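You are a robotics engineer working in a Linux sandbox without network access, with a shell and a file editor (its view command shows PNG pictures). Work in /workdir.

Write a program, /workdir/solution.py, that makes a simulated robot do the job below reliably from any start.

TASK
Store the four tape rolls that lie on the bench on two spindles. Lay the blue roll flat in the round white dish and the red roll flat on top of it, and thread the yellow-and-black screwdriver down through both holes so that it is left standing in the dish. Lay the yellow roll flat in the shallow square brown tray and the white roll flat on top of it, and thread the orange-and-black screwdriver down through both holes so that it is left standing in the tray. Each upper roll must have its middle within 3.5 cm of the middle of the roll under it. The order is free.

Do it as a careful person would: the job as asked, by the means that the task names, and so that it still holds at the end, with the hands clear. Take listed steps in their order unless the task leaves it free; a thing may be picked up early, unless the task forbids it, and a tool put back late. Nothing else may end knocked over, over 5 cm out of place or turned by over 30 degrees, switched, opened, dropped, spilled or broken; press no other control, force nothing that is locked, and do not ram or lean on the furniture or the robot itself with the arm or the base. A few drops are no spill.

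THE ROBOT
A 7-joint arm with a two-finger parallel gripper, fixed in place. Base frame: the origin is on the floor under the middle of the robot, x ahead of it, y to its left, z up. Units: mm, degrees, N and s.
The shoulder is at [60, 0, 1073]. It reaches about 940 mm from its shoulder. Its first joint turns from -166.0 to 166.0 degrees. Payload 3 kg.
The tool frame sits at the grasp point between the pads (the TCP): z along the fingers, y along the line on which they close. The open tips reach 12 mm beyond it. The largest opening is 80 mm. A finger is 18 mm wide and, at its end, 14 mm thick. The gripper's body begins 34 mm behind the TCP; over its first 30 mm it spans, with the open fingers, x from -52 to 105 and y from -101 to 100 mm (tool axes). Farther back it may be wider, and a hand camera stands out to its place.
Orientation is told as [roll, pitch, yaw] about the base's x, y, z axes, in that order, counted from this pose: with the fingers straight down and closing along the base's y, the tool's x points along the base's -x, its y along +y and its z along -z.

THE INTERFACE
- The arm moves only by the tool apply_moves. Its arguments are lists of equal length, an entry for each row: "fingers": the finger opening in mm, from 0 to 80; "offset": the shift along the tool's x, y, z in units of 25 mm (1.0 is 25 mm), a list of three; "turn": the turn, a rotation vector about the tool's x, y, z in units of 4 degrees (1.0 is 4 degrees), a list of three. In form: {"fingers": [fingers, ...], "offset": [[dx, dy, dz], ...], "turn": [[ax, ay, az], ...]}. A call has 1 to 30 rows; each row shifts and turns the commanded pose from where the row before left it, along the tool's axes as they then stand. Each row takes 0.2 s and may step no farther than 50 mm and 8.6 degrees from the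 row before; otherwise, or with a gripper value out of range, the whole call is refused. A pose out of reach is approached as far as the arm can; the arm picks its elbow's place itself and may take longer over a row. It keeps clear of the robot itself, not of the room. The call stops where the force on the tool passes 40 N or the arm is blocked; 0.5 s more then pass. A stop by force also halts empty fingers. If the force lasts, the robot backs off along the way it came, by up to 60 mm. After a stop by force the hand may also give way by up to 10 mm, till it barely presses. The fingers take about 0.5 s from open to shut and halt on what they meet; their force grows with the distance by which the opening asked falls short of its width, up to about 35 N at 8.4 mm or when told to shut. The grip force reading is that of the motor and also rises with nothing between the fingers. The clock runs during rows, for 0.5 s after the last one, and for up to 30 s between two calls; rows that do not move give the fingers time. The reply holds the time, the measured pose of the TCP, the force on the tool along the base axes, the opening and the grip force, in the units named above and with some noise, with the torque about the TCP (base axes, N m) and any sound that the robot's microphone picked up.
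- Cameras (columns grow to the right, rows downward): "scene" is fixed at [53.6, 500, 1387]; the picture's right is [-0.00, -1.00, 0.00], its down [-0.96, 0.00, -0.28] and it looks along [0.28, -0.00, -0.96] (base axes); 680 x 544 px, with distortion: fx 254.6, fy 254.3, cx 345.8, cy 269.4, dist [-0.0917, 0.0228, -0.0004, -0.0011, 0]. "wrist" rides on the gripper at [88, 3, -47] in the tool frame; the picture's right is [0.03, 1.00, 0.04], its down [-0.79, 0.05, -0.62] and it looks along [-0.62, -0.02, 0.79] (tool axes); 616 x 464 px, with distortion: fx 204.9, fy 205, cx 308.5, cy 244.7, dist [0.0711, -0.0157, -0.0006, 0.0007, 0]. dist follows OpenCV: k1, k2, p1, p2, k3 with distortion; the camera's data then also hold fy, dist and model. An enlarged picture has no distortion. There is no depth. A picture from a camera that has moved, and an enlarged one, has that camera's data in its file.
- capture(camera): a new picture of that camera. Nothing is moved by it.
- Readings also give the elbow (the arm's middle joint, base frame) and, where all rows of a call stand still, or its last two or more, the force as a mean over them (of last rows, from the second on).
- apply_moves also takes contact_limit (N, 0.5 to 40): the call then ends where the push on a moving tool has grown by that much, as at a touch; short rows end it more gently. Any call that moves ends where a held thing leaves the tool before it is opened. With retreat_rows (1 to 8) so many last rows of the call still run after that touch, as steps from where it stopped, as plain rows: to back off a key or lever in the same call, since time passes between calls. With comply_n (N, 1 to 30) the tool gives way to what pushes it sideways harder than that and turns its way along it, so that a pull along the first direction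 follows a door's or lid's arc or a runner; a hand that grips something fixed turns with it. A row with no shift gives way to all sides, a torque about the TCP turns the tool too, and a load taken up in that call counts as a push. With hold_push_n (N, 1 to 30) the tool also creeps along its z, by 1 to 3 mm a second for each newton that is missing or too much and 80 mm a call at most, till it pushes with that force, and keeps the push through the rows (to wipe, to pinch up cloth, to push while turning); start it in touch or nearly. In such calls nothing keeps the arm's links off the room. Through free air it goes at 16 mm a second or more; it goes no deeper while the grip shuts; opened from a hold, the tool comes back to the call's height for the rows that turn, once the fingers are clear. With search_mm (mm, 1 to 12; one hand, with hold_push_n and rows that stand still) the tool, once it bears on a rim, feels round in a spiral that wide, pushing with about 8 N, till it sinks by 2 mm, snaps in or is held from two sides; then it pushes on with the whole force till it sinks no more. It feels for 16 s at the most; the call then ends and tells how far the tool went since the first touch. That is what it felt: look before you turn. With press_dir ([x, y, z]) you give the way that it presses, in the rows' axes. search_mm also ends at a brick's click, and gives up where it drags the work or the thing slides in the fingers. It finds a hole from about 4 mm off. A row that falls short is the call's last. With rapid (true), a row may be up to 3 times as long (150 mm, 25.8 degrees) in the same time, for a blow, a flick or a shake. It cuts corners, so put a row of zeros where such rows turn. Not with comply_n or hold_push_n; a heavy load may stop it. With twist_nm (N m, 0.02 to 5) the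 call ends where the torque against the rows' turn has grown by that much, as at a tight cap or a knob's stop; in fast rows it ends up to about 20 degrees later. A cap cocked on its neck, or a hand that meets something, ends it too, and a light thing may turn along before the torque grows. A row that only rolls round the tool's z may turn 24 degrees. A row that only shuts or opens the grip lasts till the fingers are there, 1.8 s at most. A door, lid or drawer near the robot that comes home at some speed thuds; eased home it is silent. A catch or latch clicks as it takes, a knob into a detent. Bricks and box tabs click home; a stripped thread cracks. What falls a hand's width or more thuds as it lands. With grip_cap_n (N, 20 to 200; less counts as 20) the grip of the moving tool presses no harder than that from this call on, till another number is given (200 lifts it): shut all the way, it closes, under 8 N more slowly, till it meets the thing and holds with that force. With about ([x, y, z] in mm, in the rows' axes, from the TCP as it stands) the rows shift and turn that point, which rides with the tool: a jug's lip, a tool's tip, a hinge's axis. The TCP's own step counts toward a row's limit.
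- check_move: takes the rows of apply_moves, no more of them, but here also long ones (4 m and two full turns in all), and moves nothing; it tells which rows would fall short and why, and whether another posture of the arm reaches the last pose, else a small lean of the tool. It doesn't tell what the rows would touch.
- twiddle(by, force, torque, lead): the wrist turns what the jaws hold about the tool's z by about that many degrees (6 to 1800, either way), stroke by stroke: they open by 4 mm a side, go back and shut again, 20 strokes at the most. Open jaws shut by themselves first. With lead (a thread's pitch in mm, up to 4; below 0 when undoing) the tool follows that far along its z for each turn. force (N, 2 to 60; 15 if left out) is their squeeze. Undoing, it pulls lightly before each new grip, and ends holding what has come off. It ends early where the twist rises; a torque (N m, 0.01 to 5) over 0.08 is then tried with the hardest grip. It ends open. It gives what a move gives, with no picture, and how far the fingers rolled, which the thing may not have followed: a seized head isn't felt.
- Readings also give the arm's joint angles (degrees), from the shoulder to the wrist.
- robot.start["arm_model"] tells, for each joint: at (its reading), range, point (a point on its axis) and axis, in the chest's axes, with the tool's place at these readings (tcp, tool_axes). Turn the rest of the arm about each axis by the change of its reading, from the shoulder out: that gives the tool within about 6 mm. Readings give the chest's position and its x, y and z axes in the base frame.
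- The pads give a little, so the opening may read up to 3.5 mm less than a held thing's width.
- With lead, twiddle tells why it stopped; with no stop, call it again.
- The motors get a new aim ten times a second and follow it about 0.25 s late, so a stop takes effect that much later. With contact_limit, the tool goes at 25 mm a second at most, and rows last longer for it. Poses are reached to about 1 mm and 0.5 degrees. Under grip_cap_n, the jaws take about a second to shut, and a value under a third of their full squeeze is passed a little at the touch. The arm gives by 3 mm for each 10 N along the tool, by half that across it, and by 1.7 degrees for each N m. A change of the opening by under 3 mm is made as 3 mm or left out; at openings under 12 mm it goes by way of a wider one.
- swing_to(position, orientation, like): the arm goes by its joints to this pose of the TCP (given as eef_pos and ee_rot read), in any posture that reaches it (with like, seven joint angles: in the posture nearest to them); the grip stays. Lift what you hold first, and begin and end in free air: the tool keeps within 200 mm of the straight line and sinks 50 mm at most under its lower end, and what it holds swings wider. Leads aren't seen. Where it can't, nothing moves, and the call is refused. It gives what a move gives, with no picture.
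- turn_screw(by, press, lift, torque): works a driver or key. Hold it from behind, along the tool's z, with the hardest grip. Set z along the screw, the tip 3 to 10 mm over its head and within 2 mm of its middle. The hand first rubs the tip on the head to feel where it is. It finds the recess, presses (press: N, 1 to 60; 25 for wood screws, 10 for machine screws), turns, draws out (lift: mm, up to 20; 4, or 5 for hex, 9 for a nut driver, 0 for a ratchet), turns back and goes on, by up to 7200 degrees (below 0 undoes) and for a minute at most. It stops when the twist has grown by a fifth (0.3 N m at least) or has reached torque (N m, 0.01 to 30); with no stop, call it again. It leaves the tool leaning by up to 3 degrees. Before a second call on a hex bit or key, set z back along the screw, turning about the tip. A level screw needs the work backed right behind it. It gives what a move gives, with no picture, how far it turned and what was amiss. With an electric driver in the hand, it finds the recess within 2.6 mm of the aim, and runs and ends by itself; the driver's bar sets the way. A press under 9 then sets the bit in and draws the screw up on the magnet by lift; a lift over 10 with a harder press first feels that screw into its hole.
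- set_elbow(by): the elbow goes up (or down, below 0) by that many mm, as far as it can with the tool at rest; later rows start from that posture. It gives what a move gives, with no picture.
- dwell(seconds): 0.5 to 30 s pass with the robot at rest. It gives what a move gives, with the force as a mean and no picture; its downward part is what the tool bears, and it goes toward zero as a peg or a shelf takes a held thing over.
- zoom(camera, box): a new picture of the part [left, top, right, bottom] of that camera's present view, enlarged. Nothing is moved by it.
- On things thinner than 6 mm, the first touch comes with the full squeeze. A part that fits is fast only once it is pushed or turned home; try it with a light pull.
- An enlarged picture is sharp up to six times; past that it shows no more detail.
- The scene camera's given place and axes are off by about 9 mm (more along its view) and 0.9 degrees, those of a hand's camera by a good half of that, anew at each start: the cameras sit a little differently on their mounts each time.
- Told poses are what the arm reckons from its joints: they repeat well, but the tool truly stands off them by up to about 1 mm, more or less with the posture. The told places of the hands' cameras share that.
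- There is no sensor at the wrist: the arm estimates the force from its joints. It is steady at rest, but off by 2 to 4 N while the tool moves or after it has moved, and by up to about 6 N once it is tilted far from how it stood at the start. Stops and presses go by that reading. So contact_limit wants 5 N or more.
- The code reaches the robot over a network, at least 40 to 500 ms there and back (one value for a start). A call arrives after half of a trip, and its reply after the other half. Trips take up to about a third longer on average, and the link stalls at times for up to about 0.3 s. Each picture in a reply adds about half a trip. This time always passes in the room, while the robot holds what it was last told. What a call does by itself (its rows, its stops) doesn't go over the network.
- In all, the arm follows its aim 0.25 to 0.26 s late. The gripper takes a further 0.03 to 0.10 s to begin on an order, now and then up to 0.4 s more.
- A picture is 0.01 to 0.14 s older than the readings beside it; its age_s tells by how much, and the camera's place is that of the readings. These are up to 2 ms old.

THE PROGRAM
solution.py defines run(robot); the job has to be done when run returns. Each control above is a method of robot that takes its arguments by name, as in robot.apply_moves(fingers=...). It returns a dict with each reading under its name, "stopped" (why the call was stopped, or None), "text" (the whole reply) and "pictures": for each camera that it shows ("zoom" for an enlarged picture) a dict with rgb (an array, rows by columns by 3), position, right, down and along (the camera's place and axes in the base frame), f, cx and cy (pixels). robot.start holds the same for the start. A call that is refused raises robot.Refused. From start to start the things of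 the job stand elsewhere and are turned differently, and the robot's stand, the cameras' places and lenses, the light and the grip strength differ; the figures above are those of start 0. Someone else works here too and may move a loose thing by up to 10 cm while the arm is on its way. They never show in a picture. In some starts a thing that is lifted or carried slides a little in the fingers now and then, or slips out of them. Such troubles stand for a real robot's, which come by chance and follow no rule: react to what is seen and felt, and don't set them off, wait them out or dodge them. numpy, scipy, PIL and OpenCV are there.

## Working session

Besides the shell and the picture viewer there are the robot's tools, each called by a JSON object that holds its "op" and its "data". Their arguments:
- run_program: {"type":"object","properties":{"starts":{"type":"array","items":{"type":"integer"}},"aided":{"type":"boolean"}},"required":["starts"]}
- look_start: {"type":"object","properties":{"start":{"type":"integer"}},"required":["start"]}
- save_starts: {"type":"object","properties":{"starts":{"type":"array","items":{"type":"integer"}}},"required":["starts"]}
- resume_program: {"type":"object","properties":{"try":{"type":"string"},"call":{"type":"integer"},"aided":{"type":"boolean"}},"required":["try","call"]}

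Start 0 reads:
time: 0.0
eef_pos: [413.5, 70.6, 1127.8]
ee_rot: [0.0, 0.1, 0.0]
wrist_force: [0.0, 0.0, 0.0]
wrist_torque: [0.0, 0.0, 0.0]
width: 80.0
grasp_force: 0.0
joint angles: [10.2, -35.7, 0.9, 144.1, 0.6, 71.6, 10.8]
elbow: [-55.8, -20.1, 1378.2]
chest position: [-0.1, 0.1, 1073.0]
chest axes: [[1.0, 0.0, 0.0], [0.0, 1.0, 0.0], [0.0, 0.0, 1.0]]
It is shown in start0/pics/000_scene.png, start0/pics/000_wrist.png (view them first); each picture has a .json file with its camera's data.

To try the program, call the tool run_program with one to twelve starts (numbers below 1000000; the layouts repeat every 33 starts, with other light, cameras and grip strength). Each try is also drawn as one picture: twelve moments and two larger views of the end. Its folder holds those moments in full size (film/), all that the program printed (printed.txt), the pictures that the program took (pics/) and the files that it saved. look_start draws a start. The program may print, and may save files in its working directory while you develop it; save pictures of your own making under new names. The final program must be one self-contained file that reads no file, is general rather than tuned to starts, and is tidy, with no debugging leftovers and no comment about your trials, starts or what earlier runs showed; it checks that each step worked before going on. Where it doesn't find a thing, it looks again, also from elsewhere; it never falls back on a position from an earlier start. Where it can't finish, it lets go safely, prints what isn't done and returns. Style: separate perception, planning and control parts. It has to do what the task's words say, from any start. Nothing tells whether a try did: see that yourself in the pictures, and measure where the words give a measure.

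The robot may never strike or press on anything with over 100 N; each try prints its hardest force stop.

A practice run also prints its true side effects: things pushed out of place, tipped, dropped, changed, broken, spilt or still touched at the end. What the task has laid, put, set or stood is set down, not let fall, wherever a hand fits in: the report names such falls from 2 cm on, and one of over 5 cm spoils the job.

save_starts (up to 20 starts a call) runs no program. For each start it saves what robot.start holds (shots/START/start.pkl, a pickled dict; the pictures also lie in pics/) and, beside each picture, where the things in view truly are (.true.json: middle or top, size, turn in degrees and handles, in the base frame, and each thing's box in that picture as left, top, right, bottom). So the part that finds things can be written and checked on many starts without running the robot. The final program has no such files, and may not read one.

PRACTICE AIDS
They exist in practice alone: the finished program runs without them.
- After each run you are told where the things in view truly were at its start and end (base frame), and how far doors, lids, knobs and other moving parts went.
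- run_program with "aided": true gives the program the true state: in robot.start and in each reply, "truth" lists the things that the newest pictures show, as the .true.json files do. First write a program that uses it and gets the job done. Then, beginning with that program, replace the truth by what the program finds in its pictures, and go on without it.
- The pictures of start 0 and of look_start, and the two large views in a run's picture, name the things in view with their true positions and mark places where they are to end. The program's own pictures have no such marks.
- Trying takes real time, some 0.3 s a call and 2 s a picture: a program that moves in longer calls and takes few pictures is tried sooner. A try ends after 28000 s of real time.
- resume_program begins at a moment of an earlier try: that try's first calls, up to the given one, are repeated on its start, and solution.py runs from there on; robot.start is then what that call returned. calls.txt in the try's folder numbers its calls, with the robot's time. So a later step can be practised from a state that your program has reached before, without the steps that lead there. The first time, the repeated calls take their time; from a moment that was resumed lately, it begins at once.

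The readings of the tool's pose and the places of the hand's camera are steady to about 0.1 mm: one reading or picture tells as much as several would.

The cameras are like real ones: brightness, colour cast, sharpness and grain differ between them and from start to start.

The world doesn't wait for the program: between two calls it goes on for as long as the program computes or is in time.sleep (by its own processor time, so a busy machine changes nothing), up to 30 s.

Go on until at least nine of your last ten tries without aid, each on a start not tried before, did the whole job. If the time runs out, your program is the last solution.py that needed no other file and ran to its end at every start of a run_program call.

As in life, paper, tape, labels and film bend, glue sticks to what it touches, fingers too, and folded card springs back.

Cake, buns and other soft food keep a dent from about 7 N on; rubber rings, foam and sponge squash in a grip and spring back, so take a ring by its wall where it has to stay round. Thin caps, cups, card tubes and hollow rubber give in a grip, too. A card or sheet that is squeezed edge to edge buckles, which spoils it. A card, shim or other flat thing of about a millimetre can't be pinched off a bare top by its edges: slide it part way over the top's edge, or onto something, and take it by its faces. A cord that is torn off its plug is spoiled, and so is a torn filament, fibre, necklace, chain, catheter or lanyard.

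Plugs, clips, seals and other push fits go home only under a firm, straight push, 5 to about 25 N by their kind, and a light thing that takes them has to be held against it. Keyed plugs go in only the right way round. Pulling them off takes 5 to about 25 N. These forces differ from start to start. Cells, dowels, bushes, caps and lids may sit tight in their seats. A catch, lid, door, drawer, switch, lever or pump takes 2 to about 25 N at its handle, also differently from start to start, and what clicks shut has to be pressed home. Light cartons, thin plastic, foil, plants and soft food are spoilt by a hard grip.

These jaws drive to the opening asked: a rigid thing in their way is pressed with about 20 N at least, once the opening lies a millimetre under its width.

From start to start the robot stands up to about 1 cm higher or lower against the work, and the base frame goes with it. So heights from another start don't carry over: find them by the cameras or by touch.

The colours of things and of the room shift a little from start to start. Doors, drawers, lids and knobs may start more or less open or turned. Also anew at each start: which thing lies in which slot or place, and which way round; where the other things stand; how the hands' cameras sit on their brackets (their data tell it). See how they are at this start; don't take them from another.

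```bash
cd /workdir; ls -laR . | head -50; cat start0/pics/*.json; nproc; python3 -V; pip list 2>/dev/null
```

```text
.:
total 16
drwxr-xr-x  4 agent agent 4096 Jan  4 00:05 .
drwxr-xr-x 22 root  root  4096 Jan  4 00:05 ..
drwxr-xr-x  2 agent agent 4096 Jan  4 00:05 pics
drwxr-xr-x  3 agent agent 4096 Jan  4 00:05 start0

./pics:
total 8
drwxr-xr-x 2 agent agent 4096 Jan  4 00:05 .
drwxr-xr-x 4 agent agent 4096 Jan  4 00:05 ..

./start0:
total 12
drwxr-xr-x 3 agent agent 4096 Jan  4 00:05 .
drwxr-xr-x 4 agent agent 4096 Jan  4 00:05 ..
drwxr-xr-x 2 agent agent 4096 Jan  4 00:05 pics

./start0/pics:
total 1068
drwxr-xr-x 2 agent agent   4096 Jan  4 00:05 .
drwxr-xr-x 3 agent agent   4096 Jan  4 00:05 ..
-rw-r--r-- 1 agent agent    272 Jan  1  1970 000_scene.json
-rw-r--r-- 1 agent agent 616434 Jan  1  1970 000_scene.png
-rw-r--r-- 1 agent agent    276 Jan  1  1970 000_wrist.json
-rw-r--r-- 1 agent agent 458735 Jan  1  1970 000_wrist.png
{"position": [53.6, 500.0, 1387.0], "right": [-0.0031, -1.0, 0.0], "down": [-0.9594, 0.003, -0.2819], "along": [0.2819, -0.0009, -0.9594], "f": 254.6, "cx": 345.8, "cy": 269.4, "fy": 254.3, "dist": [-0.0917, 0.0228, -0.0004, -0.0011, 0], "model": "radial", "age_s": 0.095}{"position": [326.1, 72.6, 1174.8], "right": [-0.0305, 0.9986, -0.0447], "down": [0.7878, 0.0516, 0.6138], "along": [0.6152, -0.0165, -0.7882], "f": 204.9, "cx": 308.5, "cy": 244.7, "fy": 205.0, "dist": [0.0711, -0.0157, -0.0006, 0.0007, 0], "model": "radial", "age_s": 0.104}2
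Python 3.13.15
```

View /workdir/start0/pics/000_scene.png

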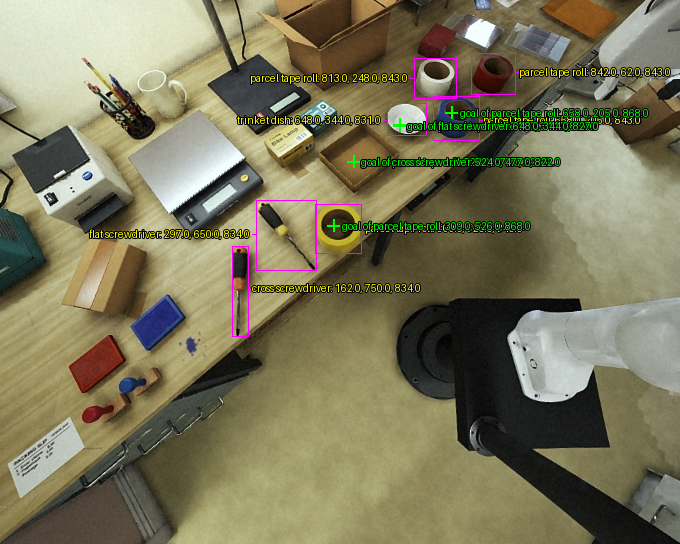

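View /workdir/start0/pics/000_wrist.png

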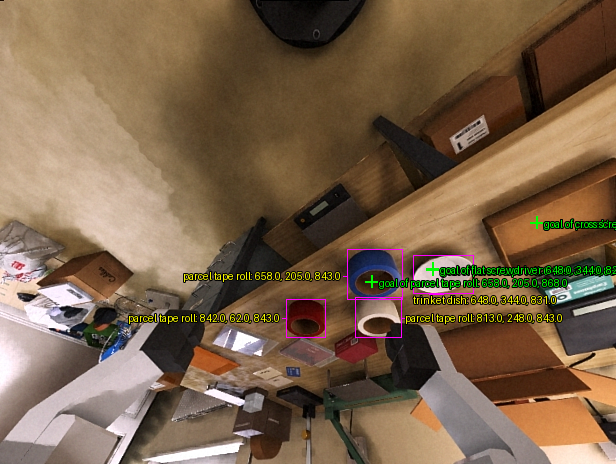

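{"op": "save_starts", "data": {"starts": [0,1,2,3,4,5,6,7,8,9,10,11,12,13,14,15,16,17,18,19]}}

```text
shots/0: start.pkl, pics/000_scene.true.json, pics/000_wrist.true.json
shots/1: start.pkl, pics/000_scene.true.json, pics/000_wrist.true.json
shots/2: start.pkl, pics/000_scene.true.json, pics/000_wrist.true.json
shots/3: start.pkl, pics/000_scene.true.json, pics/000_wrist.true.json
shots/4: start.pkl, pics/000_scene.true.json, pics/000_wrist.true.json
shots/5: start.pkl, pics/000_scene.true.json, pics/000_wrist.true.json
shots/6: start.pkl, pics/000_scene.true.json, pics/000_wrist.true.json
shots/7: start.pkl, pics/000_scene.true.json, pics/000_wrist.true.json
shots/8: start.pkl, pics/000_scene.true.json, pics/000_wrist.true.json
shots/9: start.pkl, pics/000_scene.true.json, pics/000_wrist.true.json
shots/10: start.pkl, pics/000_scene.true.json, pics/000_wrist.true.json
shots/11: start.pkl, pics/000_scene.true.json, pics/000_wrist.true.json
shots/12: start.pkl, pics/000_scene.true.json, pics/000_wrist.true.json
shots/13: start.pkl, pics/000_scene.true.json, pics/000_wrist.true.json
shots/14: start.pkl, pics/000_scene.true.json, pics/000_wrist.true.json
shots/15: start.pkl, pics/000_scene.true.json, pics/000_wrist.true.json
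shots/16: start.pkl, pics/000_scene.true.json, pics/000_wrist.true.json
shots/17: start.pkl, pics/000_scene.true.json, pics/000_wrist.true.json
shots/18: start.pkl, pics/000_scene.true.json, pics/000_wrist.true.json
shots/19: start.pkl, pics/000_scene.true.json, pics/000_wrist.true.json
```

```bash
cd /workdir; ls -R shots | head -30; cat shots/0/pics/*.true.json; python3 -c "
import pickle
d=pickle.load(open('shots/0/start.pkl','rb'))
for k,v in d.items():
    if k!='pictures': print(k,v)
    else:
        for c,p in v.items(): print(c,{a:(b if a!='rgb' else b.shape) for a,b in p.items()})
import cv2,scipy,numpy;print(cv2.__version__,scipy.__version__,numpy.__version__)
"; free -g; which gcc g++ cc
```

```text
shots:
0
1
10
11
12
13
14
15
16
17
18
19
2
3
4
5
6
7
8
9

shots/0:
pics
start.pkl

shots/0/pics:
000_scene.json
000_scene.png
000_scene.true.json
{"time_s": 0.0, "things": [{"name": "parcel tape roll", "centre": [658.0, 205.0, 843.0], "size": [104.0, 104.0, 48.0], "yaw": -139.0, "tilt": 0, "foot_top_z": [819.0, 867.0], "box": [433, 96, 479, 140]}, {"name": "trinket dish", "centre": [648.0, 344.0, 831.0], "size": [110.0, 110.0, 24.0], "yaw": -151.0, "tilt": 0, "foot_top_z": [819.0, 843.0], "box": [387, 103, 426, 135]}, {"name": "parcel tape roll", "centre": [842.0, 62.0, 843.0], "size": [104.0, 104.0, 48.0], "yaw": 28.0, "tilt": 0, "foot_top_z": [819.0, 867.0], "box": [471, 53, 515, 94]}, {"name": "flat screwdriver", "centre": [297.0, 650.0, 834.0], "size": [214.0, 34.0, 31.0], "yaw": -139.0, "tilt": 0, "foot_top_z": [819.0, 849.0], "handles": [[342.0, 690.0, 833.0]], "box": [256, 200, 316, 270]}, {"name": "trinket dish", "top": [648.0, 344.0, 827.0], "size": [55.0, 55.0], "yaw": -151.0}, {"name": "parcel tape roll", "centre": [309.0, 526.0, 843.0], "size": [104.0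, 104.0, 48.0], "yaw": 120.0, "tilt": 0, "foot_top_z": [819.0, 867.0], "box": [315, 204, 361, 253]}, {"name": "brown tray", "top": [524.0, 477.0, 822.0], "size": [150.0, 130.0], "yaw": -48.0}, {"name": "parcel tape roll", "centre": [813.0, 248.0, 843.0], "size": [104.0, 104.0, 48.0], "yaw": 150.0, "tilt": 0, "foot_top_z": [819.0, 867.0], "box": [414, 58, 456, 98]}, {"name": "cross screwdriver", "centre": [162.0, 750.0, 834.0], "size": [204.0, 34.0, 31.0], "yaw": -176.0, "tilt": 0, "foot_top_z": [819.0, 849.0], "handles": [[218.0, 754.0, 833.0]], "box": [232, 246, 248, 336]}]}{"time_s": 0.0, "things": [{"name": "parcel tape roll", "centre": [658.0, 205.0, 843.0], "size": [104.0, 104.0, 48.0], "yaw": -139.0, "tilt": 0, "foot_top_z": [819.0, 867.0], "box": [347, 249, 402, 299]}, {"name": "trinket dish", "centre": [648.0, 344.0, 831.0], "size": [110.0, 110.0, 24.0], "yaw": -151.0, "tilt": 0, "foot_top_z": [819.0, 843.0], "box": [413, 255, 473, 293]}, {"name": "parcel tape roll", "centre": [842.0, 62.0, 843.0], "size": [104.0, 104.0, 48.0], "yaw": 28.0, "tilt": 0, "foot_top_z": [819.0, 867.0], "box": [286, 299, 325, 337]}, {"name": "flat screwdriver", "centre": [297.0, 650.0, 834.0], "size": [214.0, 34.0, 31.0], "yaw": -139.0, "tilt": 0, "foot_top_z": [819.0, 849.0], "handles": [[342.0, 690.0, 833.0]]}, {"name": "trinket dish", "top": [648.0, 344.0, 827.0], "size": [55.0, 55.0], "yaw": -151.0}, {"name": "parcel tape roll", "centre": [309.0, 526.0, 843.0], "size": [104.0, 104.0, 48.0], "yaw": 120.0, "tilt": 0, "foot_top_z": [819.0, 867.0]}, {"name": "brown tray", "top": [524.0, 477.0, 822.0], "size": [150.0, 130.0], "yaw": -48.0}, {"name": "parcel tape roll", "centre": [813.0, 248.0, 843.0], "size": [104.0, 104.0, 48.0], "yaw": 150.0, "tilt": 0, "foot_top_z": [819.0, 867.0], "box":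 [355, 297, 401, 337]}, {"name": "cross screwdriver", "centre": [162.0, 750.0, 834.0], "size": [204.0, 34.0, 31.0], "yaw": -176.0, "tilt": 0, "foot_top_z": [819.0, 849.0], "handles": [[218.0, 754.0, 833.0]]}]}stopped None
text time: 0.0
eef_pos: [413.5, 70.6, 1127.8]
ee_rot: [0.0, 0.1, 0.0]
wrist_force: [0.0, 0.0, 0.0]
wrist_torque: [0.0, 0.0, 0.0]
width: 80.0
grasp_force: 0.0
joint angles: [10.2, -35.7, 0.9, 144.1, 0.6, 71.6, 10.8]
elbow: [-55.8, -20.1, 1378.2]
chest position: [-0.1, 0.1, 1073.0]
chest axes: [[1.0, 0.0, 0.0], [0.0, 1.0, 0.0], [0.0, 0.0, 1.0]]
time 0.0
eef_pos [413.5, 70.6, 1127.8]
ee_rot [0.0, 0.1, 0.0]
wrist_force [0.0, 0.0, 0.0]
wrist_torque [0.0, 0.0, 0.0]
width 80.0
grasp_force 0.0
joint angles [10.2, -35.7, 0.9, 144.1, 0.6, 71.6, 10.8]
elbow [-55.8, -20.1, 1378.2]
chest position [-0.1, 0.1, 1073.0]
chest axes [[1.0, 0.0, 0.0], [0.0, 1.0, 0.0], [0.0, 0.0, 1.0]]
scene {'position': array([  53.6,  500. , 1387. ]), 'right': array([-0.0031, -1.    ,  0.    ]), 'down': array([-0.9594,  0.003 , -0.2819]), 'along': array([ 2.819e-01, -9.000e-04, -9.594e-01]), 'f': 254.6, 'cx': 345.8, 'cy': 269.4, 'fy': 254.3, 'dist': array([-0.0917,  0.0228, -0.0004, -0.0011,  0.    ]), 'model': 'radial', 'age_s': 0.095, 'rgb': (544, 680, 3)}
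wrist {'position': array([ 326.1,   72.6, 1174.8]), 'right': array([-0.0305,  0.9986, -0.0447]), 'down': array([0.7878, 0.0516, 0.6138]), 'along': array([ 0.6152, -0.0165, -0.7882]), 'f': 204.9, 'cx': 308.5, 'cy': 244.7, 'fy': 205.0, 'dist': array([ 0.0711, -0.0157, -0.0006,  0.0007,  0.    ]), 'model': 'radial', 'age_s': 0.104, 'rgb': (464, 616, 3)}
arm_model {'at': [10.2, -35.74, 0.92, 144.15, 0.56, 71.64, 10.79], 'range': [[-164.0, 164.0], [-99.0, 99.0], [-164.0, 164.0], [6.0, 174.0], [-164.0, 164.0], [-33.0, 179.0], [-209.0, 119.0]], 'point': [[60.0, 0.0, 0.0], [60.0, 0.0, 0.0], [-121.7, -32.7, 256.5], [-56.0, -19.5, 304.7], [327.4, 54.2, 261.7], [327.4, 54.2, 261.7], [413.7, 70.6, 154.6]], 'axis': [[0.0, 0.0, 1.0], [-0.177, 0.9842, 0.0], [-0.5749, -0.1034, 0.8117], [-0.1898, 0.9818, -0.0093], [0.9321, 0.1772, -0.3158], [-0.1867, 0.9824, -0.0001], [-0.0009, -0.0003, -1.0]], 'slides': [False, False, False, False, False, False, False], 'tcp': [413.6, 70.5, 54.6], 'tool_axes': [[-1.0, 0.0005, 0.0009], [0.0005, 1.0, -0.0003], [-0.0009, -0.0003, -1.0]]}
4.12.0 1.16.1 2.3.5
               total        used        free      shared  buff/cache   available
Mem:               3           0           3           0           0           3
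Swap:              0           0           0which: no gcc in (/usr/local/sbin:/usr/local/bin:/usr/sbin:/usr/bin:/sbin:/bin)
which: no g++ in (/usr/local/sbin:/usr/local/bin:/usr/sbin:/usr/bin:/sbin:/bin)
which: no cc in (/usr/local/sbin:/usr/local/bin:/usr/sbin:/usr/bin:/sbin:/bin)
```

{"op": "save_starts", "data": {"starts": [20,21,22,23,24,25,26,27,28,29,30,31,32]}}

```text
shots/20: start.pkl, pics/000_scene.true.json, pics/000_wrist.true.json
shots/21: start.pkl, pics/000_scene.true.json, pics/000_wrist.true.json
shots/22: start.pkl, pics/000_scene.true.json, pics/000_wrist.true.json
shots/23: start.pkl, pics/000_scene.true.json, pics/000_wrist.true.json
shots/24: start.pkl, pics/000_scene.true.json, pics/000_wrist.true.json
shots/25: start.pkl, pics/000_scene.true.json, pics/000_wrist.true.json
shots/26: start.pkl, pics/000_scene.true.json, pics/000_wrist.true.json
shots/27: start.pkl, pics/000_scene.true.json, pics/000_wrist.true.json
shots/28: start.pkl, pics/000_scene.true.json, pics/000_wrist.true.json
shots/29: start.pkl, pics/000_scene.true.json, pics/000_wrist.true.json
shots/30: start.pkl, pics/000_scene.true.json, pics/000_wrist.true.json
shots/31: start.pkl, pics/000_scene.true.json, pics/000_wrist.true.json
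shots/32: start.pkl, pics/000_scene.true.json, pics/000_wrist.true.json
```

```bash
cd /workdir; mkdir -p dev view; cat > dev/ov.py <<'E'
import pickle,json,numpy as np,cv2
ims=[]
for s in range(33):
    d=pickle.load(open(f'shots/{s}/start.pkl','rb'))
    t=json.load(open(f'shots/{s}/pics/000_scene.true.json'))['things']
    print(s,d['eef_pos'],d['ee_rot'],d['pictures']['scene']['position'],d['pictures']['scene']['along'],d['chest position'], d['pictures']['scene']['f'])
    for x in t:
        print('    ',x['name'],x.get('centre',x.get('top')),x['size'],x['yaw'],x.get('tilt'),x.get('handles',''))
    ims.append(d['pictures']['scene']['rgb'][...,::-1])
for k in range(0,33,6):
    g=ims[k:k+6]
    g=[cv2.resize(i,(680,544)) for i in g]
    while len(g)<6:g.append(g[0]*0)
    cv2.imwrite(f'view/ov{k//6}.png',np.vstack([np.hstack(g[:3]),np.hstack(g[3:])]))
E
python3 dev/ov.py
```

```text
0 [413.5, 70.6, 1127.8] [0.0, 0.1, 0.0] [  53.6  500.  1387. ] [ 2.819e-01 -9.000e-04 -9.594e-01] [-0.1, 0.1, 1073.0] 254.6
     parcel tape roll [658.0, 205.0, 843.0] [104.0, 104.0, 48.0] -139.0 0 
     trinket dish [648.0, 344.0, 831.0] [110.0, 110.0, 24.0] -151.0 0 
     parcel tape roll [842.0, 62.0, 843.0] [104.0, 104.0, 48.0] 28.0 0 
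     flat screwdriver [297.0, 650.0, 834.0] [214.0, 34.0, 31.0] -139.0 0 [[342.0, 690.0, 833.0]]
     trinket dish [648.0, 344.0, 827.0] [55.0, 55.0] -151.0 None 
     parcel tape roll [309.0, 526.0, 843.0] [104.0, 104.0, 48.0] 120.0 0 
     brown tray [524.0, 477.0, 822.0] [150.0, 130.0] -48.0 None 
     parcel tape roll [813.0, 248.0, 843.0] [104.0, 104.0, 48.0] 150.0 0 
     cross screwdriver [162.0, 750.0, 834.0] [204.0, 34.0, 31.0] -176.0 0 [[218.0, 754.0, 833.0]]
1 [156.3, 518.8, 1094.8] [0.0, 0.0, 0.0] [ 221.4  645.4 1540.2] [ 0.1116 -0.3666 -0.9236] [0.0, -0.1, 1072.9] 287.2
     parcel tape roll [669.0, 240.0, 835.0] [104.0, 104.0, 48.0] -143.0 0 
     trinket dish [630.0, 433.0, 823.0] [110.0, 110.0, 24.0] 130.0 0 
     parcel tape roll [803.0, 127.0, 835.0] [104.0, 104.0, 48.0] -20.0 0 
     flat screwdriver [263.0, 667.0, 827.0] [214.0, 34.0, 31.0] -120.0 0 [[293.0, 720.0, 826.0]]
     trinket dish [630.0, 433.0, 819.0] [55.0, 55.0] 130.0 None 
     parcel tape roll [338.0, 600.0, 835.0] [104.0, 104.0, 48.0] -162.0 0 
     brown tray [485.0, 495.0, 815.0] [150.0, 130.0] -136.0 None 
     parcel tape roll [829.0, 368.0, 835.0] [104.0, 104.0, 48.0] 136.0 0 
     cross screwdriver [189.0, 834.0, 827.0] [204.0, 34.0, 31.0] 107.0 0 [[206.0, 780.0, 826.0]]
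     tray [485.0, 495.0, 826.0] [160.0, 140.0, 30.0] -136.0 0 Traceback (most recent call last):
  File "/workdir/dev/ov.py", line 8, in <module>
    print('    ',x['name'],x.get('centre',x.get('top')),x['size'],x['yaw'],x.get('tilt'),x.get('handles',''))
                                                        ~^^^^^^^^
KeyError: 'size'
```

```bash
cd /workdir; sed -i "s/x\['size'\],x\['yaw'\]/x.get('size'),x.get('yaw')/" dev/ov.py; python3 dev/ov.py > dev/ov.txt; grep -v '^ ' dev/ov.txt; sed -n 11,24p dev/ov.txt; cat shots/1/pics/000_scene.true.json | tail -c 700
```

```text
0 [413.5, 70.6, 1127.8] [0.0, 0.1, 0.0] [  53.6  500.  1387. ] [ 2.819e-01 -9.000e-04 -9.594e-01] [-0.1, 0.1, 1073.0] 254.6
1 [156.3, 518.8, 1094.8] [0.0, 0.0, 0.0] [ 221.4  645.4 1540.2] [ 0.1116 -0.3666 -0.9236] [0.0, -0.1, 1072.9] 287.2
2 [434.4, 53.2, 1136.6] [0.0, 0.0, 0.0] [  55.   645.8 1549.2] [ 0.3885 -0.3266 -0.8617] [-0.0, -0.1, 1073.2] 311.6
3 [350.1, 437.2, 1085.1] [0.1, 0.0, -0.1] [ 405.  -639.8 1547.4] [ 0.3916  0.7978 -0.4585] [-0.1, -0.1, 1072.8] 355.7
4 [359.7, 184.3, 1127.2] [0.0, 0.0, 0.0] [  57.6  500.1 1397.2] [ 0.5943  0.0058 -0.8042] [0.0, -0.0, 1073.0] 324.5
5 [429.8, 192.8, 1091.8] [0.0, 0.0, -0.2] [  57.1 -495.7 1547.4] [ 0.5556  0.3353 -0.7608] [0.0, 0.1, 1073.1] 310.1
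6 [431.1, 25.6, 1087.2] [0.0, 0.1, -0.1] [ 225.6  647.7 1548.2] [ 0.4379 -0.1799 -0.8809] [-0.0, 0.0, 1072.9] 329.5
7 [438.2, 207.7, 1063.3] [0.0, 0.0, 0.0] [ 398.   646.9 1552.7] [-0.1563 -0.2445 -0.957 ] [-0.0, 0.1, 1073.0] 330.6
8 [90.1, 473.7, 1208.3] [0.0, 0.0, 0.0] [ 399.3 -639.3 1557.1] [-0.0507  0.836  -0.5464] [-0.1, -0.1, 1072.9] 387.6
9 [176.0, 395.0, 1120.7] [0.0, 0.0, 0.0] [ 221.3  646.6 1542.9] [ 0.1024 -0.2693 -0.9576] [0.0, 0.0, 1073.0] 346.6
10 [407.5, 27.9, 1094.8] [0.0, 0.0, 0.0] [ 221.6  644.9 1397.6] [ 0.1261 -0.3958 -0.9097] [0.1, 0.1, 1073.0] 265.0
11 [332.7, 352.9, 1076.3] [0.0, 0.2, 0.0] [ 398.2  646.5 1390.3] [-0.1438 -0.2731 -0.9512] [-0.0, -0.0, 1073.3] 274.6
12 [479.1, 75.5, 1052.2] [0.0, 0.0, 0.0] [ 221.7  497.9 1554.1] [ 0.1404 -0.1647 -0.9763] [-0.0, -0.0, 1072.9] 291.6
13 [459.3, 3.1, 1093.2] [0.0, 0.0, 0.0] [  54.1  648.9 1392.3] [ 0.3198 -0.0838 -0.9438] [-0.0, 0.1, 1073.0] 278.5
14 [358.6, 326.8, 1057.0] [0.0, 0.0, 0.0] [ 223.5  648.7 1550.4] [ 0.2734 -0.0987 -0.9568] [-0.1, 0.1, 1072.9] 266.7
15 [109.9, 368.9, 1117.4] [0.0, 0.0, 0.0] [ 399.3  497.4 1541.5] [-0.0579 -0.2086 -0.9763] [0.0, -0.1, 1073.1] 368.8
16 [74.3, 384.5, 1074.3] [0.0, 0.0, 0.0] [ 397.   498.  1547.4] [-0.2351 -0.1577 -0.9591] [-0.1, 0.2, 1072.9] 340.8
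17 [164.9, 464.8, 1085.2] [-0.1, 0.0, 0.0] [ 399.3  647.6 1396.1] [-0.0575 -0.1913 -0.9799] [-0.0, -0.1, 1073.1] 279.0
18 [365.8, 318.5, 1091.3] [0.0, 0.1, 0.0] [ 223.1 -637.8 1555.2] [ 0.244   0.9492 -0.1985] [-0.1, -0.1, 1072.9] 308.9
19 [48.1, 445.1, 1093.0] [0.0, 0.0, 0.0] [ 399.   647.7 1545. ] [-0.0765 -0.1766 -0.9813] [0.0, -0.0, 1073.0] 334.0
20 [378.6, 148.4, 1115.7] [0.0, 0.0, 0.0] [ 222.2  501.7 1385.9] [ 0.1736  0.1333 -0.9758] [-0.0, 0.1, 1072.8] 249.6
21 [293.6, 476.7, 1110.0] [0.0, 0.0, 0.0] [ 222.1 -640.6 1552. ] [ 0.1675  0.7346 -0.6575] [0.0, -0.3, 1072.9] 317.3
22 [448.7, 72.1, 1109.0] [-0.1, 0.0, -0.1] [ 399.   644.8 1550.6] [-0.0754 -0.4035 -0.9118] [0.1, -0.1, 1073.0] 315.1
23 [418.0, 271.2, 1140.3] [0.0, 0.0, 0.0] [  55.3 -491.2 1546.8] [ 0.4121  0.6865 -0.5991] [0.0, 0.2, 1072.8] 360.8
24 [29.9, 384.0, 1140.9] [0.0, 0.0, 0.0] [ 220.   646.9 1386.5] [-0.0021 -0.2497 -0.9683] [-0.1, 0.1, 1073.1] 244.7
25 [194.7, 377.0, 1139.8] [0.0, 0.1, -0.1] [ 220.3  647.1 1555.4] [ 0.0231 -0.2274 -0.9735] [0.1, -0.0, 1073.1] 406.1
26 [489.6, 29.9, 1048.3] [0.0, 0.0, 0.0] [ 224.1  498.7 1549.8] [ 0.3227 -0.102  -0.941 ] [0.1, 0.1, 1073.0] 362.2
27 [386.5, 138.9, 1110.4] [0.0, 0.1, 0.0] [ 220.6 -640.3 1543.3] [ 0.0466  0.7594 -0.6489] [-0.0, 0.1, 1072.8] 324.8
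28 [400.7, 382.7, 1082.9] [0.1, -0.2, -0.3] [ 397.5  498.5 1385.7] [-0.1928 -0.1102 -0.975 ] [-0.2, 0.1, 1072.8] 286.6
29 [296.9, 383.6, 1118.6] [0.0, 0.0, -0.1] [ 398.2  646.2 1397.2] [-0.1399 -0.3007 -0.9434] [0.1, 0.1, 1073.0] 253.5
30 [51.0, 454.0, 1067.5] [0.0, 0.0, 0.0] [ 398.2  647.  1554.5] [-0.1462 -0.2347 -0.961 ] [0.1, 0.1, 1073.1] 376.6
31 [176.3, 440.2, 1152.6] [0.1, 0.0, -0.1] [ 219.1  647.2 1386.7] [-0.0688 -0.2224 -0.9725] [-0.1, 0.2, 1072.9] 244.7
32 [166.6, 409.2, 1119.8] [0.0, 0.0, -0.1] [ 400.   499.4 1555.1] [ 8.000e-04 -4.290e-02 -9.991e-01] [-0.1, 0.0, 1073.0] 285.4
1 [156.3, 518.8, 1094.8] [0.0, 0.0, 0.0] [ 221.4  645.4 1540.2] [ 0.1116 -0.3666 -0.9236] [0.0, -0.1, 1072.9] 287.2
     parcel tape roll [669.0, 240.0, 835.0] [104.0, 104.0, 48.0] -143.0 0 
     trinket dish [630.0, 433.0, 823.0] [110.0, 110.0, 24.0] 130.0 0 
     parcel tape roll [803.0, 127.0, 835.0] [104.0, 104.0, 48.0] -20.0 0 
     flat screwdriver [263.0, 667.0, 827.0] [214.0, 34.0, 31.0] -120.0 0 [[293.0, 720.0, 826.0]]
     trinket dish [630.0, 433.0, 819.0] [55.0, 55.0] 130.0 None 
     parcel tape roll [338.0, 600.0, 835.0] [104.0, 104.0, 48.0] -162.0 0 
     brown tray [485.0, 495.0, 815.0] [150.0, 130.0] -136.0 None 
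     parcel tape roll [829.0, 368.0, 835.0] [104.0, 104.0, 48.0] 136.0 0 
     cross screwdriver [189.0, 834.0, 827.0] [204.0, 34.0, 31.0] 107.0 0 [[206.0, 780.0, 826.0]]
     tray [485.0, 495.0, 826.0] [160.0, 140.0, 30.0] -136.0 0 
     postal scale tare button [381.0, 808.0, 841.0] None None None [[381.0, 808.0, 844.0]]
2 [434.4, 53.2, 1136.6] [0.0, 0.0, 0.0] [  55.   645.8 1549.2] [ 0.3885 -0.3266 -0.8617] [-0.0, -0.1, 1073.2] 311.6
     parcel tape roll [608.0, 259.0, 844.0] [104.0, 104.0, 48.0] 35.0 0 
0, 104.0, 48.0], "yaw": 136.0, "tilt": 0, "foot_top_z": [811.0, 859.0], "box": [154, 205, 200, 246]}, {"name": "cross screwdriver", "centre": [189.0, 834.0, 827.0], "size": [204.0, 34.0, 31.0], "yaw": 107.0, "tilt": 0, "foot_top_z": [811.0, 842.0], "handles": [[206.0, 780.0, 826.0]], "box": [329, 437, 345, 554]}, {"name": "tray", "centre": [485.0, 495.0, 826.0], "size": [160.0, 140.0, 30.0], "yaw": -136.0, "tilt": 0, "foot_top_z": [811.0, 841.0], "box": [230, 266, 308, 341]}, {"name": "postal scale tare button", "centre": [381.0, 808.0, 841.0], "handles": [[381.0, 808.0, 844.0]], "moves": "slides", "axis": [0.0, 0.0, -1.0], "now": -0.0, "shut_open": [0.0, 3.0], "box": [250, 443, 260, 454]}]}
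```

View /workdir/view/ov0.png

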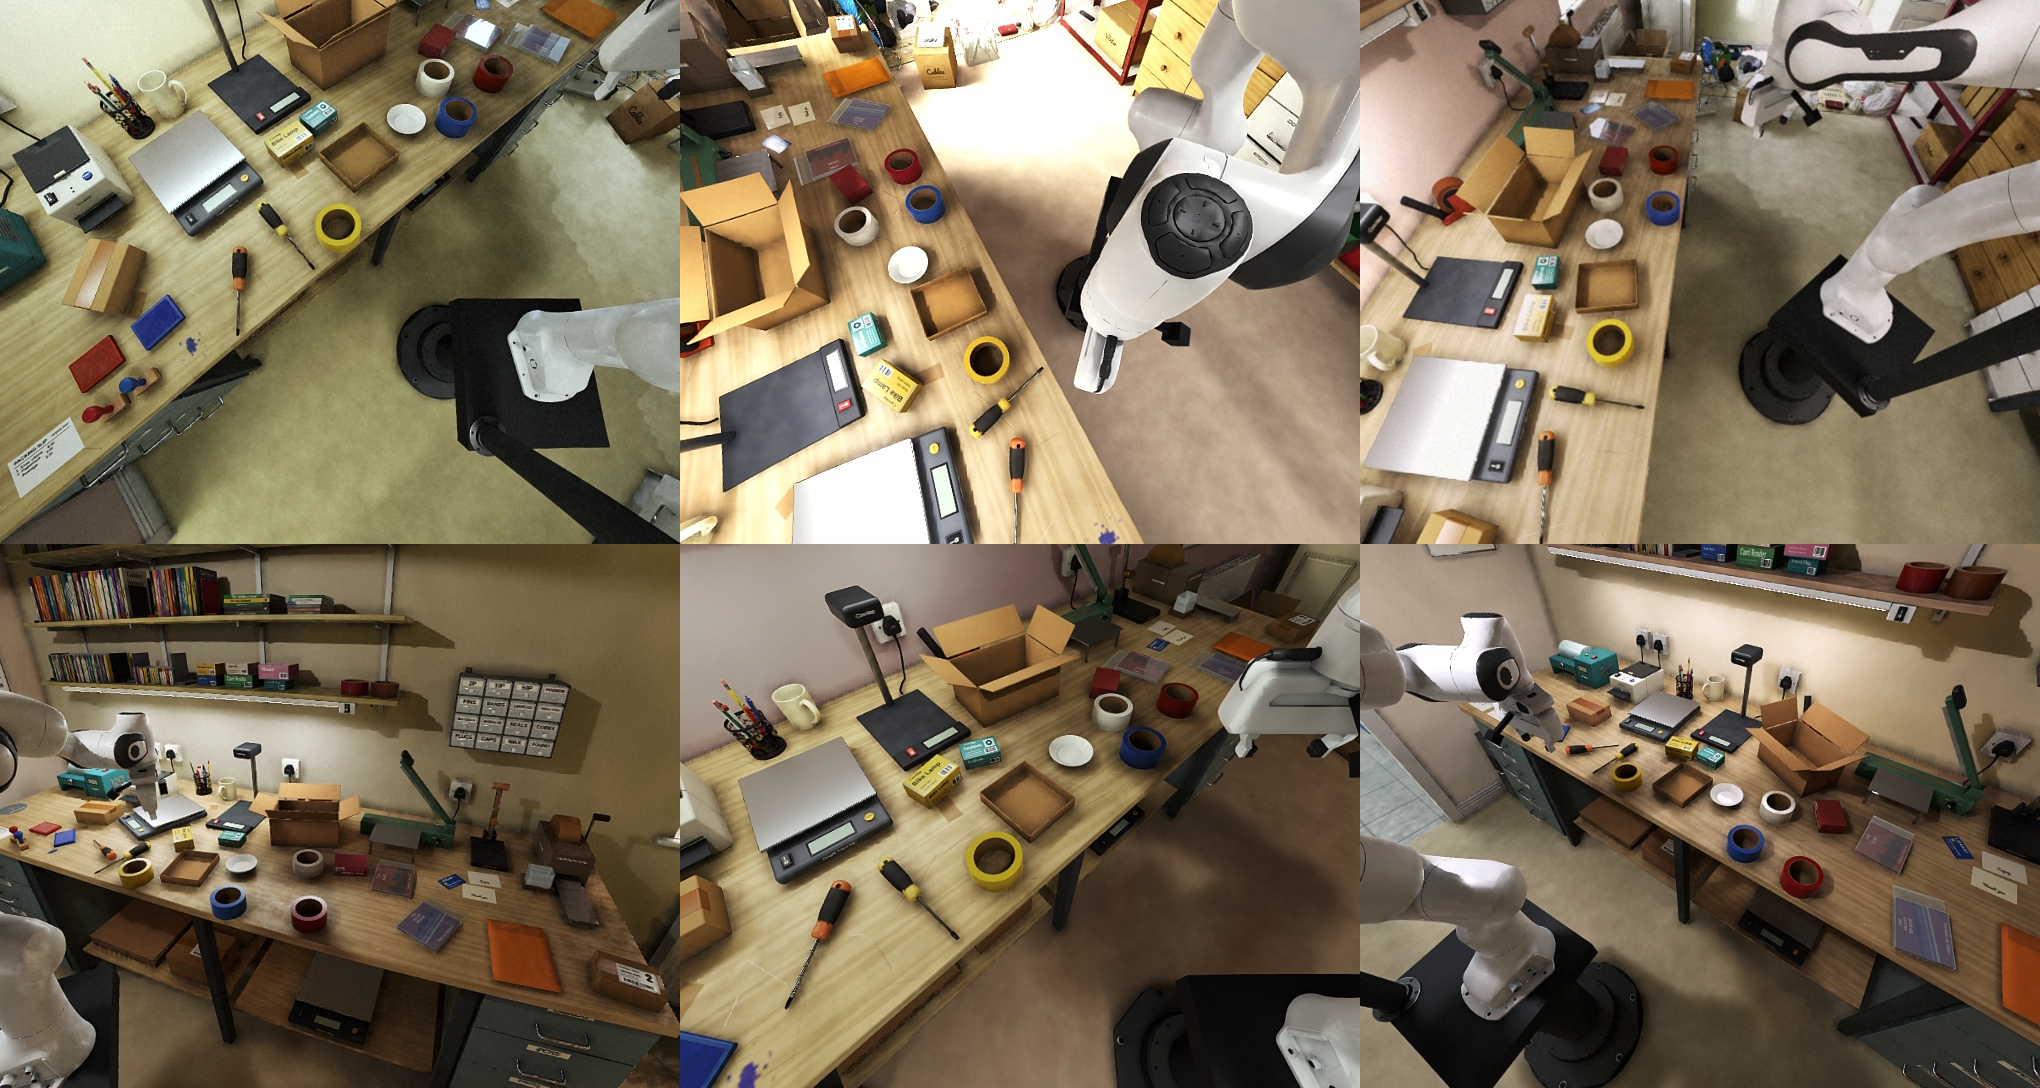

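View /workdir/view/ov3.png

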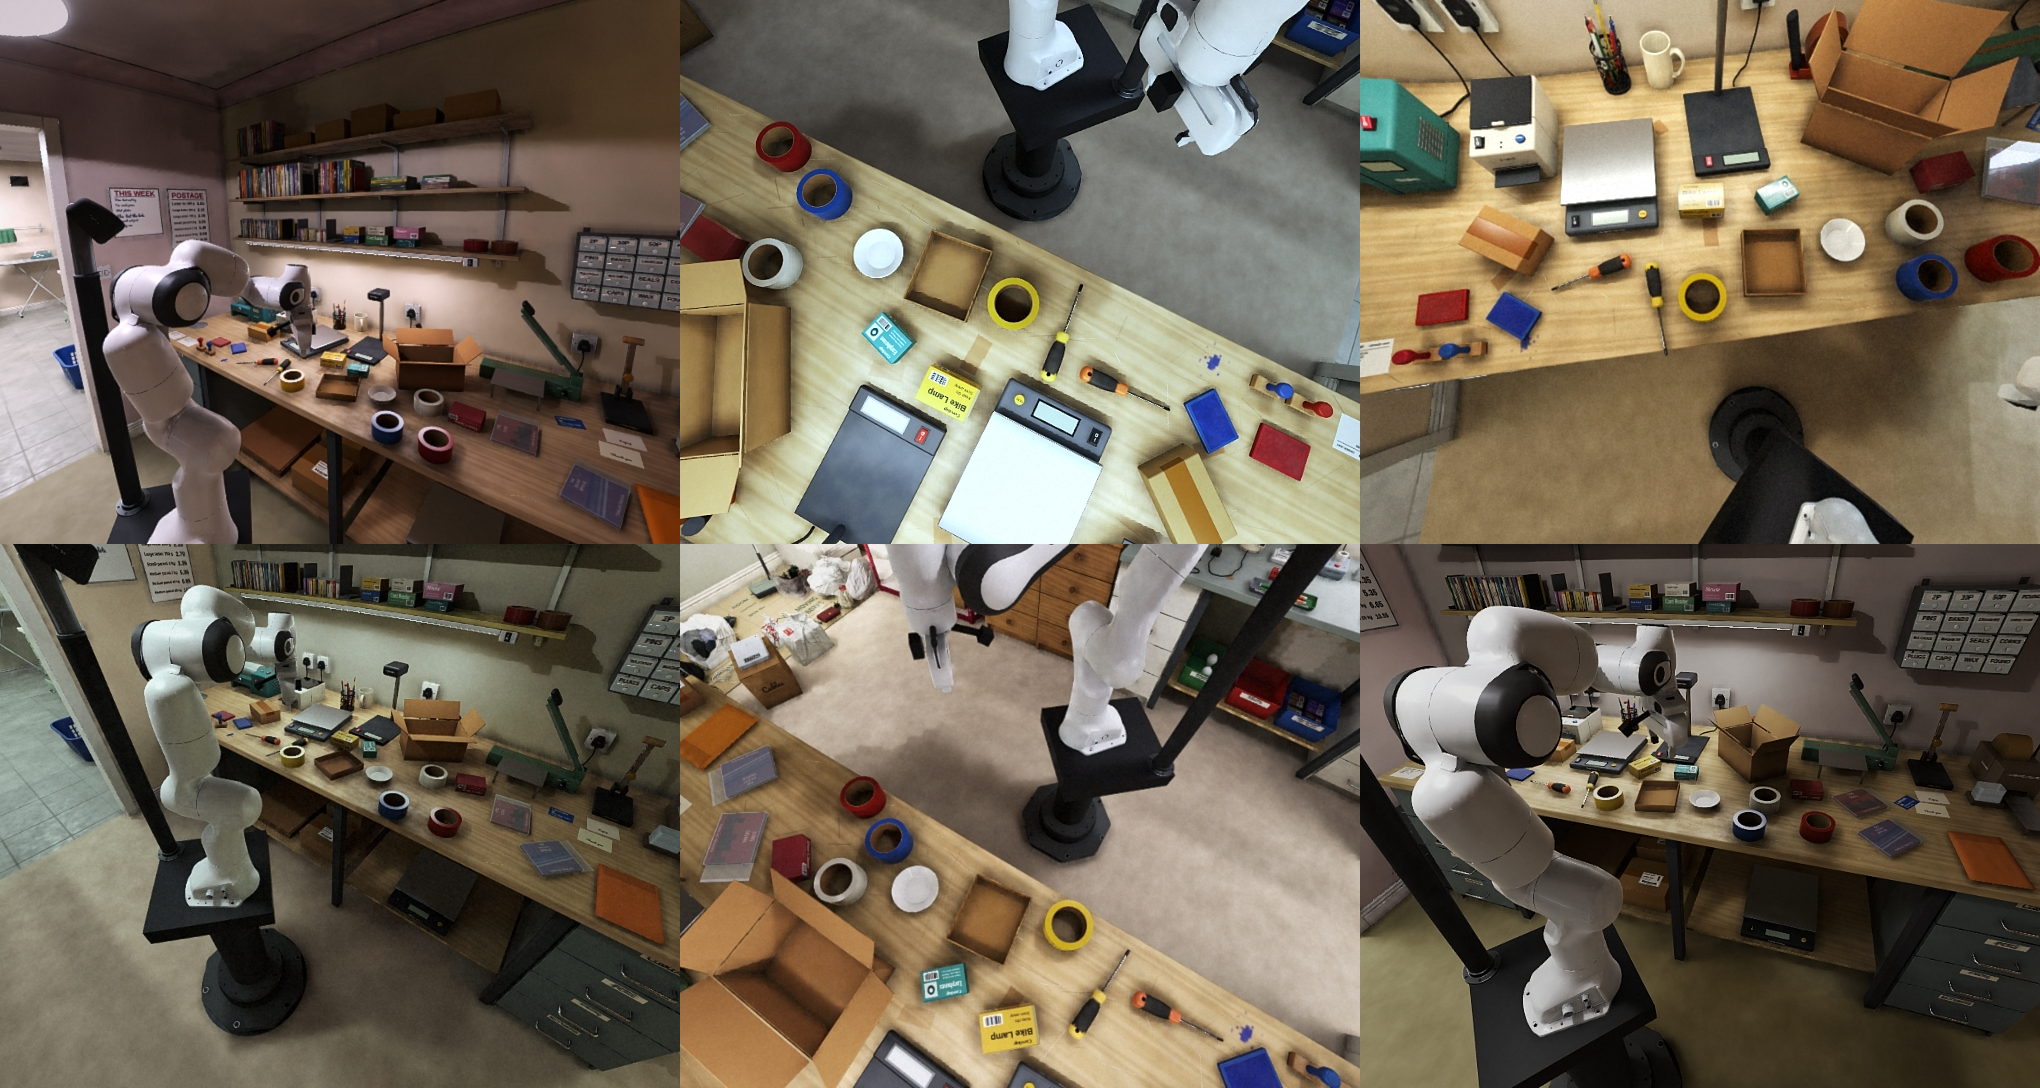

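```bash
cd /workdir; cat > dev/truth.py <<'E'
import json,numpy as np
def parse(things):
    o={};rolls=[]
    for x in things:
        n=x['name']
        if n=='parcel tape roll': rolls.append(x)
        elif n=='trinket dish' and 'centre' in x:o['dish']=x
        elif n=='brown tray':o['tray']=dict(x,centre=x['top'])
        elif n=='flat screwdriver':o['sy']=x
        elif n=='cross screwdriver':o['so']=x
    if len(rolls)==4:
        for k,r in zip(['blue','red','yellow','white'],rolls):o[k]=r
    else:o['rolls']=rolls
    return o
def load(s): return parse(json.load(open(f'/workdir/shots/{s}/pics/000_scene.true.json'))['things'])
if __name__=='__main__':
    for s in range(33):
        o=load(s)
        print('%2d'%s,' '.join('%s(%d,%d r%d%s)'%(k[:2],*o[k]['centre'][:2],np.hypot(o[k]['centre'][0]-60,o[k]['centre'][1]),' %d'%o[k]['yaw'] if k[0]=='s' else '') for k in ['red','blue','white','dish','tray','yellow','sy','so'] if k in o),o['dish']['foot_top_z'][0])
E
python3 dev/truth.py; grep '^ ' dev/ov.txt | sed 's/\[.*//' | sort | uniq -c;  grep '^ ' dev/ov.txt | grep -E 'roll|dish|tray|screw' | sed -E 's/\[[^]]*\]//; s/\].*//' | sort | uniq -c
```

```text
 0 re(842,62 r784) bl(658,205 r632) wh(813,248 r792) di(648,344 r681) tr(524,477 r665) ye(309,526 r581) sy(297,650 r691 -139) so(162,750 r756 -176) 819.0
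 1 re(803,127 r753) bl(669,240 r654) wh(829,368 r852) di(630,433 r715) tr(485,495 r652) ye(338,600 r661) sy(263,667 r697 -120) so(189,834 r843 107) 811.0
 2 re(791,117 r740) bl(608,259 r606) wh(773,365 r800) di(640,454 r736) tr(491,539 r690) ye(347,619 r682) sy(261,716 r743 -137) so(186,891 r899 146) 820.0
 3 re(701,78 r645) bl(504,228 r499) wh(795,311 r798) di(588,409 r667) tr(424,468 r592) ye(249,499 r533) sy(204,633 r649 -151) so(126,742 r744 114) 813.0
 4 re(851,90 r796) bl(655,231 r638) wh(796,286 r789) di(647,408 r714) tr(502,515 r678) ye(345,574 r640) sy(278,711 r743 -130) so(205,868 r880 173) 827.0
 5 re(567,-528 r732) bl(593,-352 r638) wh(780,-380 r814) di(750,-215 r722) tr(727,-58 r669) ye(650,123 r602) sy(722,237 r703 169) so(727,359 r757 -44) 817.0
 6 re(734,92 r680) bl(572,202 r550) wh(709,289 r710) di(520,346 r575) tr(398,477 r584) ye(269,569 r606) sy(177,638 r648 -139) so(145,822 r826 128) 819.0
 7 re(828,143 r781) bl(636,263 r633) wh(794,393 r832) di(671,455 r761) tr(479,564 r702) ye(315,627 r676) sy(255,728 r753 -155) so(140,887 r890 141) 824.0
 8 re(801,113 r749) bl(593,248 r587) wh(813,387 r846) di(660,409 r726) tr(455,481 r622) ye(281,574 r615) sy(241,684 r707 -145) so(110,798 r799 46) 823.0
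 9 re(783,26 r723) bl(613,219 r594) wh(713,288 r713) di(584,364 r638) tr(427,450 r580) ye(253,526 r560) sy(228,668 r688 -126) so(106,824 r825 162) 814.0
10 re(712,143 r667) bl(563,235 r555) wh(737,350 r762) di(590,402 r665) tr(417,497 r611) ye(257,566 r599) sy(203,691 r705 -156) so(147,742 r747 -130) 829.0
11 re(772,31 r712) bl(610,142 r568) wh(748,232 r726) di(599,364 r650) tr(451,451 r596) ye(298,523 r574) sy(268,682 r713 -153) so(166,778 r785 154) 822.0
12 re(811,39 r752) bl(615,208 r592) wh(758,289 r755) di(644,392 r703) tr(506,498 r668) ye(359,601 r671) sy(293,722 r758 -142) so(213,814 r828 39) 826.0
13 re(808,115 r756) bl(638,261 r634) wh(752,385 r791) di(566,407 r649) tr(429,511 r630) ye(261,574 r608) sy(203,684 r698 -151) so(63,817 r817 129) 824.0
14 re(712,210 r684) bl(598,282 r607) wh(739,399 r787) di(559,454 r674) tr(402,542 r640) ye(228,588 r611) sy(179,689 r699 -125) so(14,789 r790 -121) 822.0
15 re(675,106 r624) bl(548,248 r547) wh(772,289 r768) di(643,364 r687) tr(475,488 r640) ye(344,574 r640) sy(264,667 r697 -139) so(176,766 r774 -158) 813.0
16 re(756,187 r720) bl(582,299 r601) wh(693,375 r735) di(541,474 r675) tr(384,538 r628) ye(214,571 r591) sy(165,692 r699 -126) so(16,746 r747 -174) 819.0
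17 re(781,233 r757) bl(609,315 r632) wh(738,450 r813) di(579,501 r721) tr(385,556 r644) ye(206,662 r677) sy(188,757 r767 -137) so(89,864 r864 -173) 828.0
18 re(723,36 r663) bl(617,154 r577) wh(819,227 r792) di(681,337 r706) tr(535,442 r648) ye(360,532 r610) sy(306,642 r687 -129) so(221,761 r777 164) 817.0
19 re(720,52 r662) bl(664,207 r638) wh(819,313 r821) di(596,384 r659) tr(475,490 r642) ye(375,601 r678) sy(299,694 r734 -136) so(235,858 r875 133) 817.0
20 re(793,52 r734) bl(648,168 r611) wh(757,254 r741) di(615,374 r669) tr(468,478 r628) ye(299,558 r607) sy(222,625 r645 -132) so(187,806 r815 148) 818.0
21 re(755,31 r695) bl(615,148 r574) wh(835,286 r826) di(628,348 r666) tr(487,457 r625) ye(304,536 r588) sy(289,633 r673 -157) so(181,752 r761 139) 820.0
22 re(724,186 r689) bl(657,324 r679) wh(776,406 r823) di(602,452 r705) tr(442,549 r668) ye(276,598 r635) sy(233,743 r762 -141) so(90,828 r828 143) 822.0
23 re(833,57 r775) bl(657,178 r622) wh(788,259 r772) di(619,380 r675) tr(493,496 r658) ye(333,568 r630) sy(291,675 r713 -121) so(168,791 r798 123) 814.0
24 re(630,271 r631) bl(510,333 r559) wh(694,375 r736) di(546,493 r692) tr(375,540 r625) ye(238,633 r657) sy(162,700 r707 -124) so(14,844 r845 139) 818.0
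25 re(696,208 r669) bl(551,277 r563) wh(726,433 r794) di(549,495 r695) tr(336,549 r614) ye(182,596 r608) sy(141,695 r699 -145) so(63,804 r804 99) 827.0
26 re(816,4 r756) bl(664,169 r627) wh(858,236 r832) di(659,320 r679) tr(538,460 r663) ye(382,532 r621) sy(353,634 r698 -141) so(286,715 r749 -112) 821.0
27 re(708,151 r665) bl(620,259 r616) wh(760,413 r812) di(562,395 r638) tr(436,526 r646) ye(279,586 r625) sy(191,685 r697 -133) so(65,790 r790 142) 811.0
28 re(699,281 r698) bl(566,367 r625) wh(711,441 r786) di(500,511 r674) tr(392,626 r708) ye(185,642 r654) sy(143,765 r769 -143) so(63,838 r838 62) 818.0
29 re(838,179 r798) bl(662,241 r648) wh(820,394 r856) di(605,427 r692) tr(448,525 r652) ye(281,559 r601) sy(268,762 r789 137) so(112,790 r791 127) 829.0
30 re(760,151 r716) bl(605,266 r606) wh(793,347 r810) di(670,399 r728) tr(456,488 r628) ye(307,563 r614) sy(372,679 r747 -46) so(204,745 r758 -127) 826.0
31 re(868,74 r811) bl(665,238 r650) wh(771,315 r777) di(649,397 r710) tr(504,484 r656) ye(317,559 r615) sy(266,663 r694 -143) so(169,810 r817 43) 818.0
32 re(793,155 r749) bl(591,280 r600) wh(744,374 r779) di(595,467 r710) tr(446,521 r648) ye(285,576 r618) sy(188,704 r715 -149) so(119,789 r791 -119) 827.0
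      2      bike lamp box 
     33      brown tray 
     33      cross screwdriver 
      5      earphones box 
     33      flat screwdriver 
      2      order carton front flap 
      1      order carton left flap 
    132      parcel tape roll 
      1      postal scale power switch 
      3      postal scale tare button 
     16      tray 
     66      trinket dish 
     33      brown tray  [150.0, 130.0
     33      cross screwdriver  [204.0, 34.0, 31.0
     33      flat screwdriver  [214.0, 34.0, 31.0
    132      parcel tape roll  [104.0, 104.0, 48.0
     16      tray  [160.0, 140.0, 30.0
     33      trinket dish  [110.0, 110.0, 24.0
     33      trinket dish  [55.0, 55.0
```

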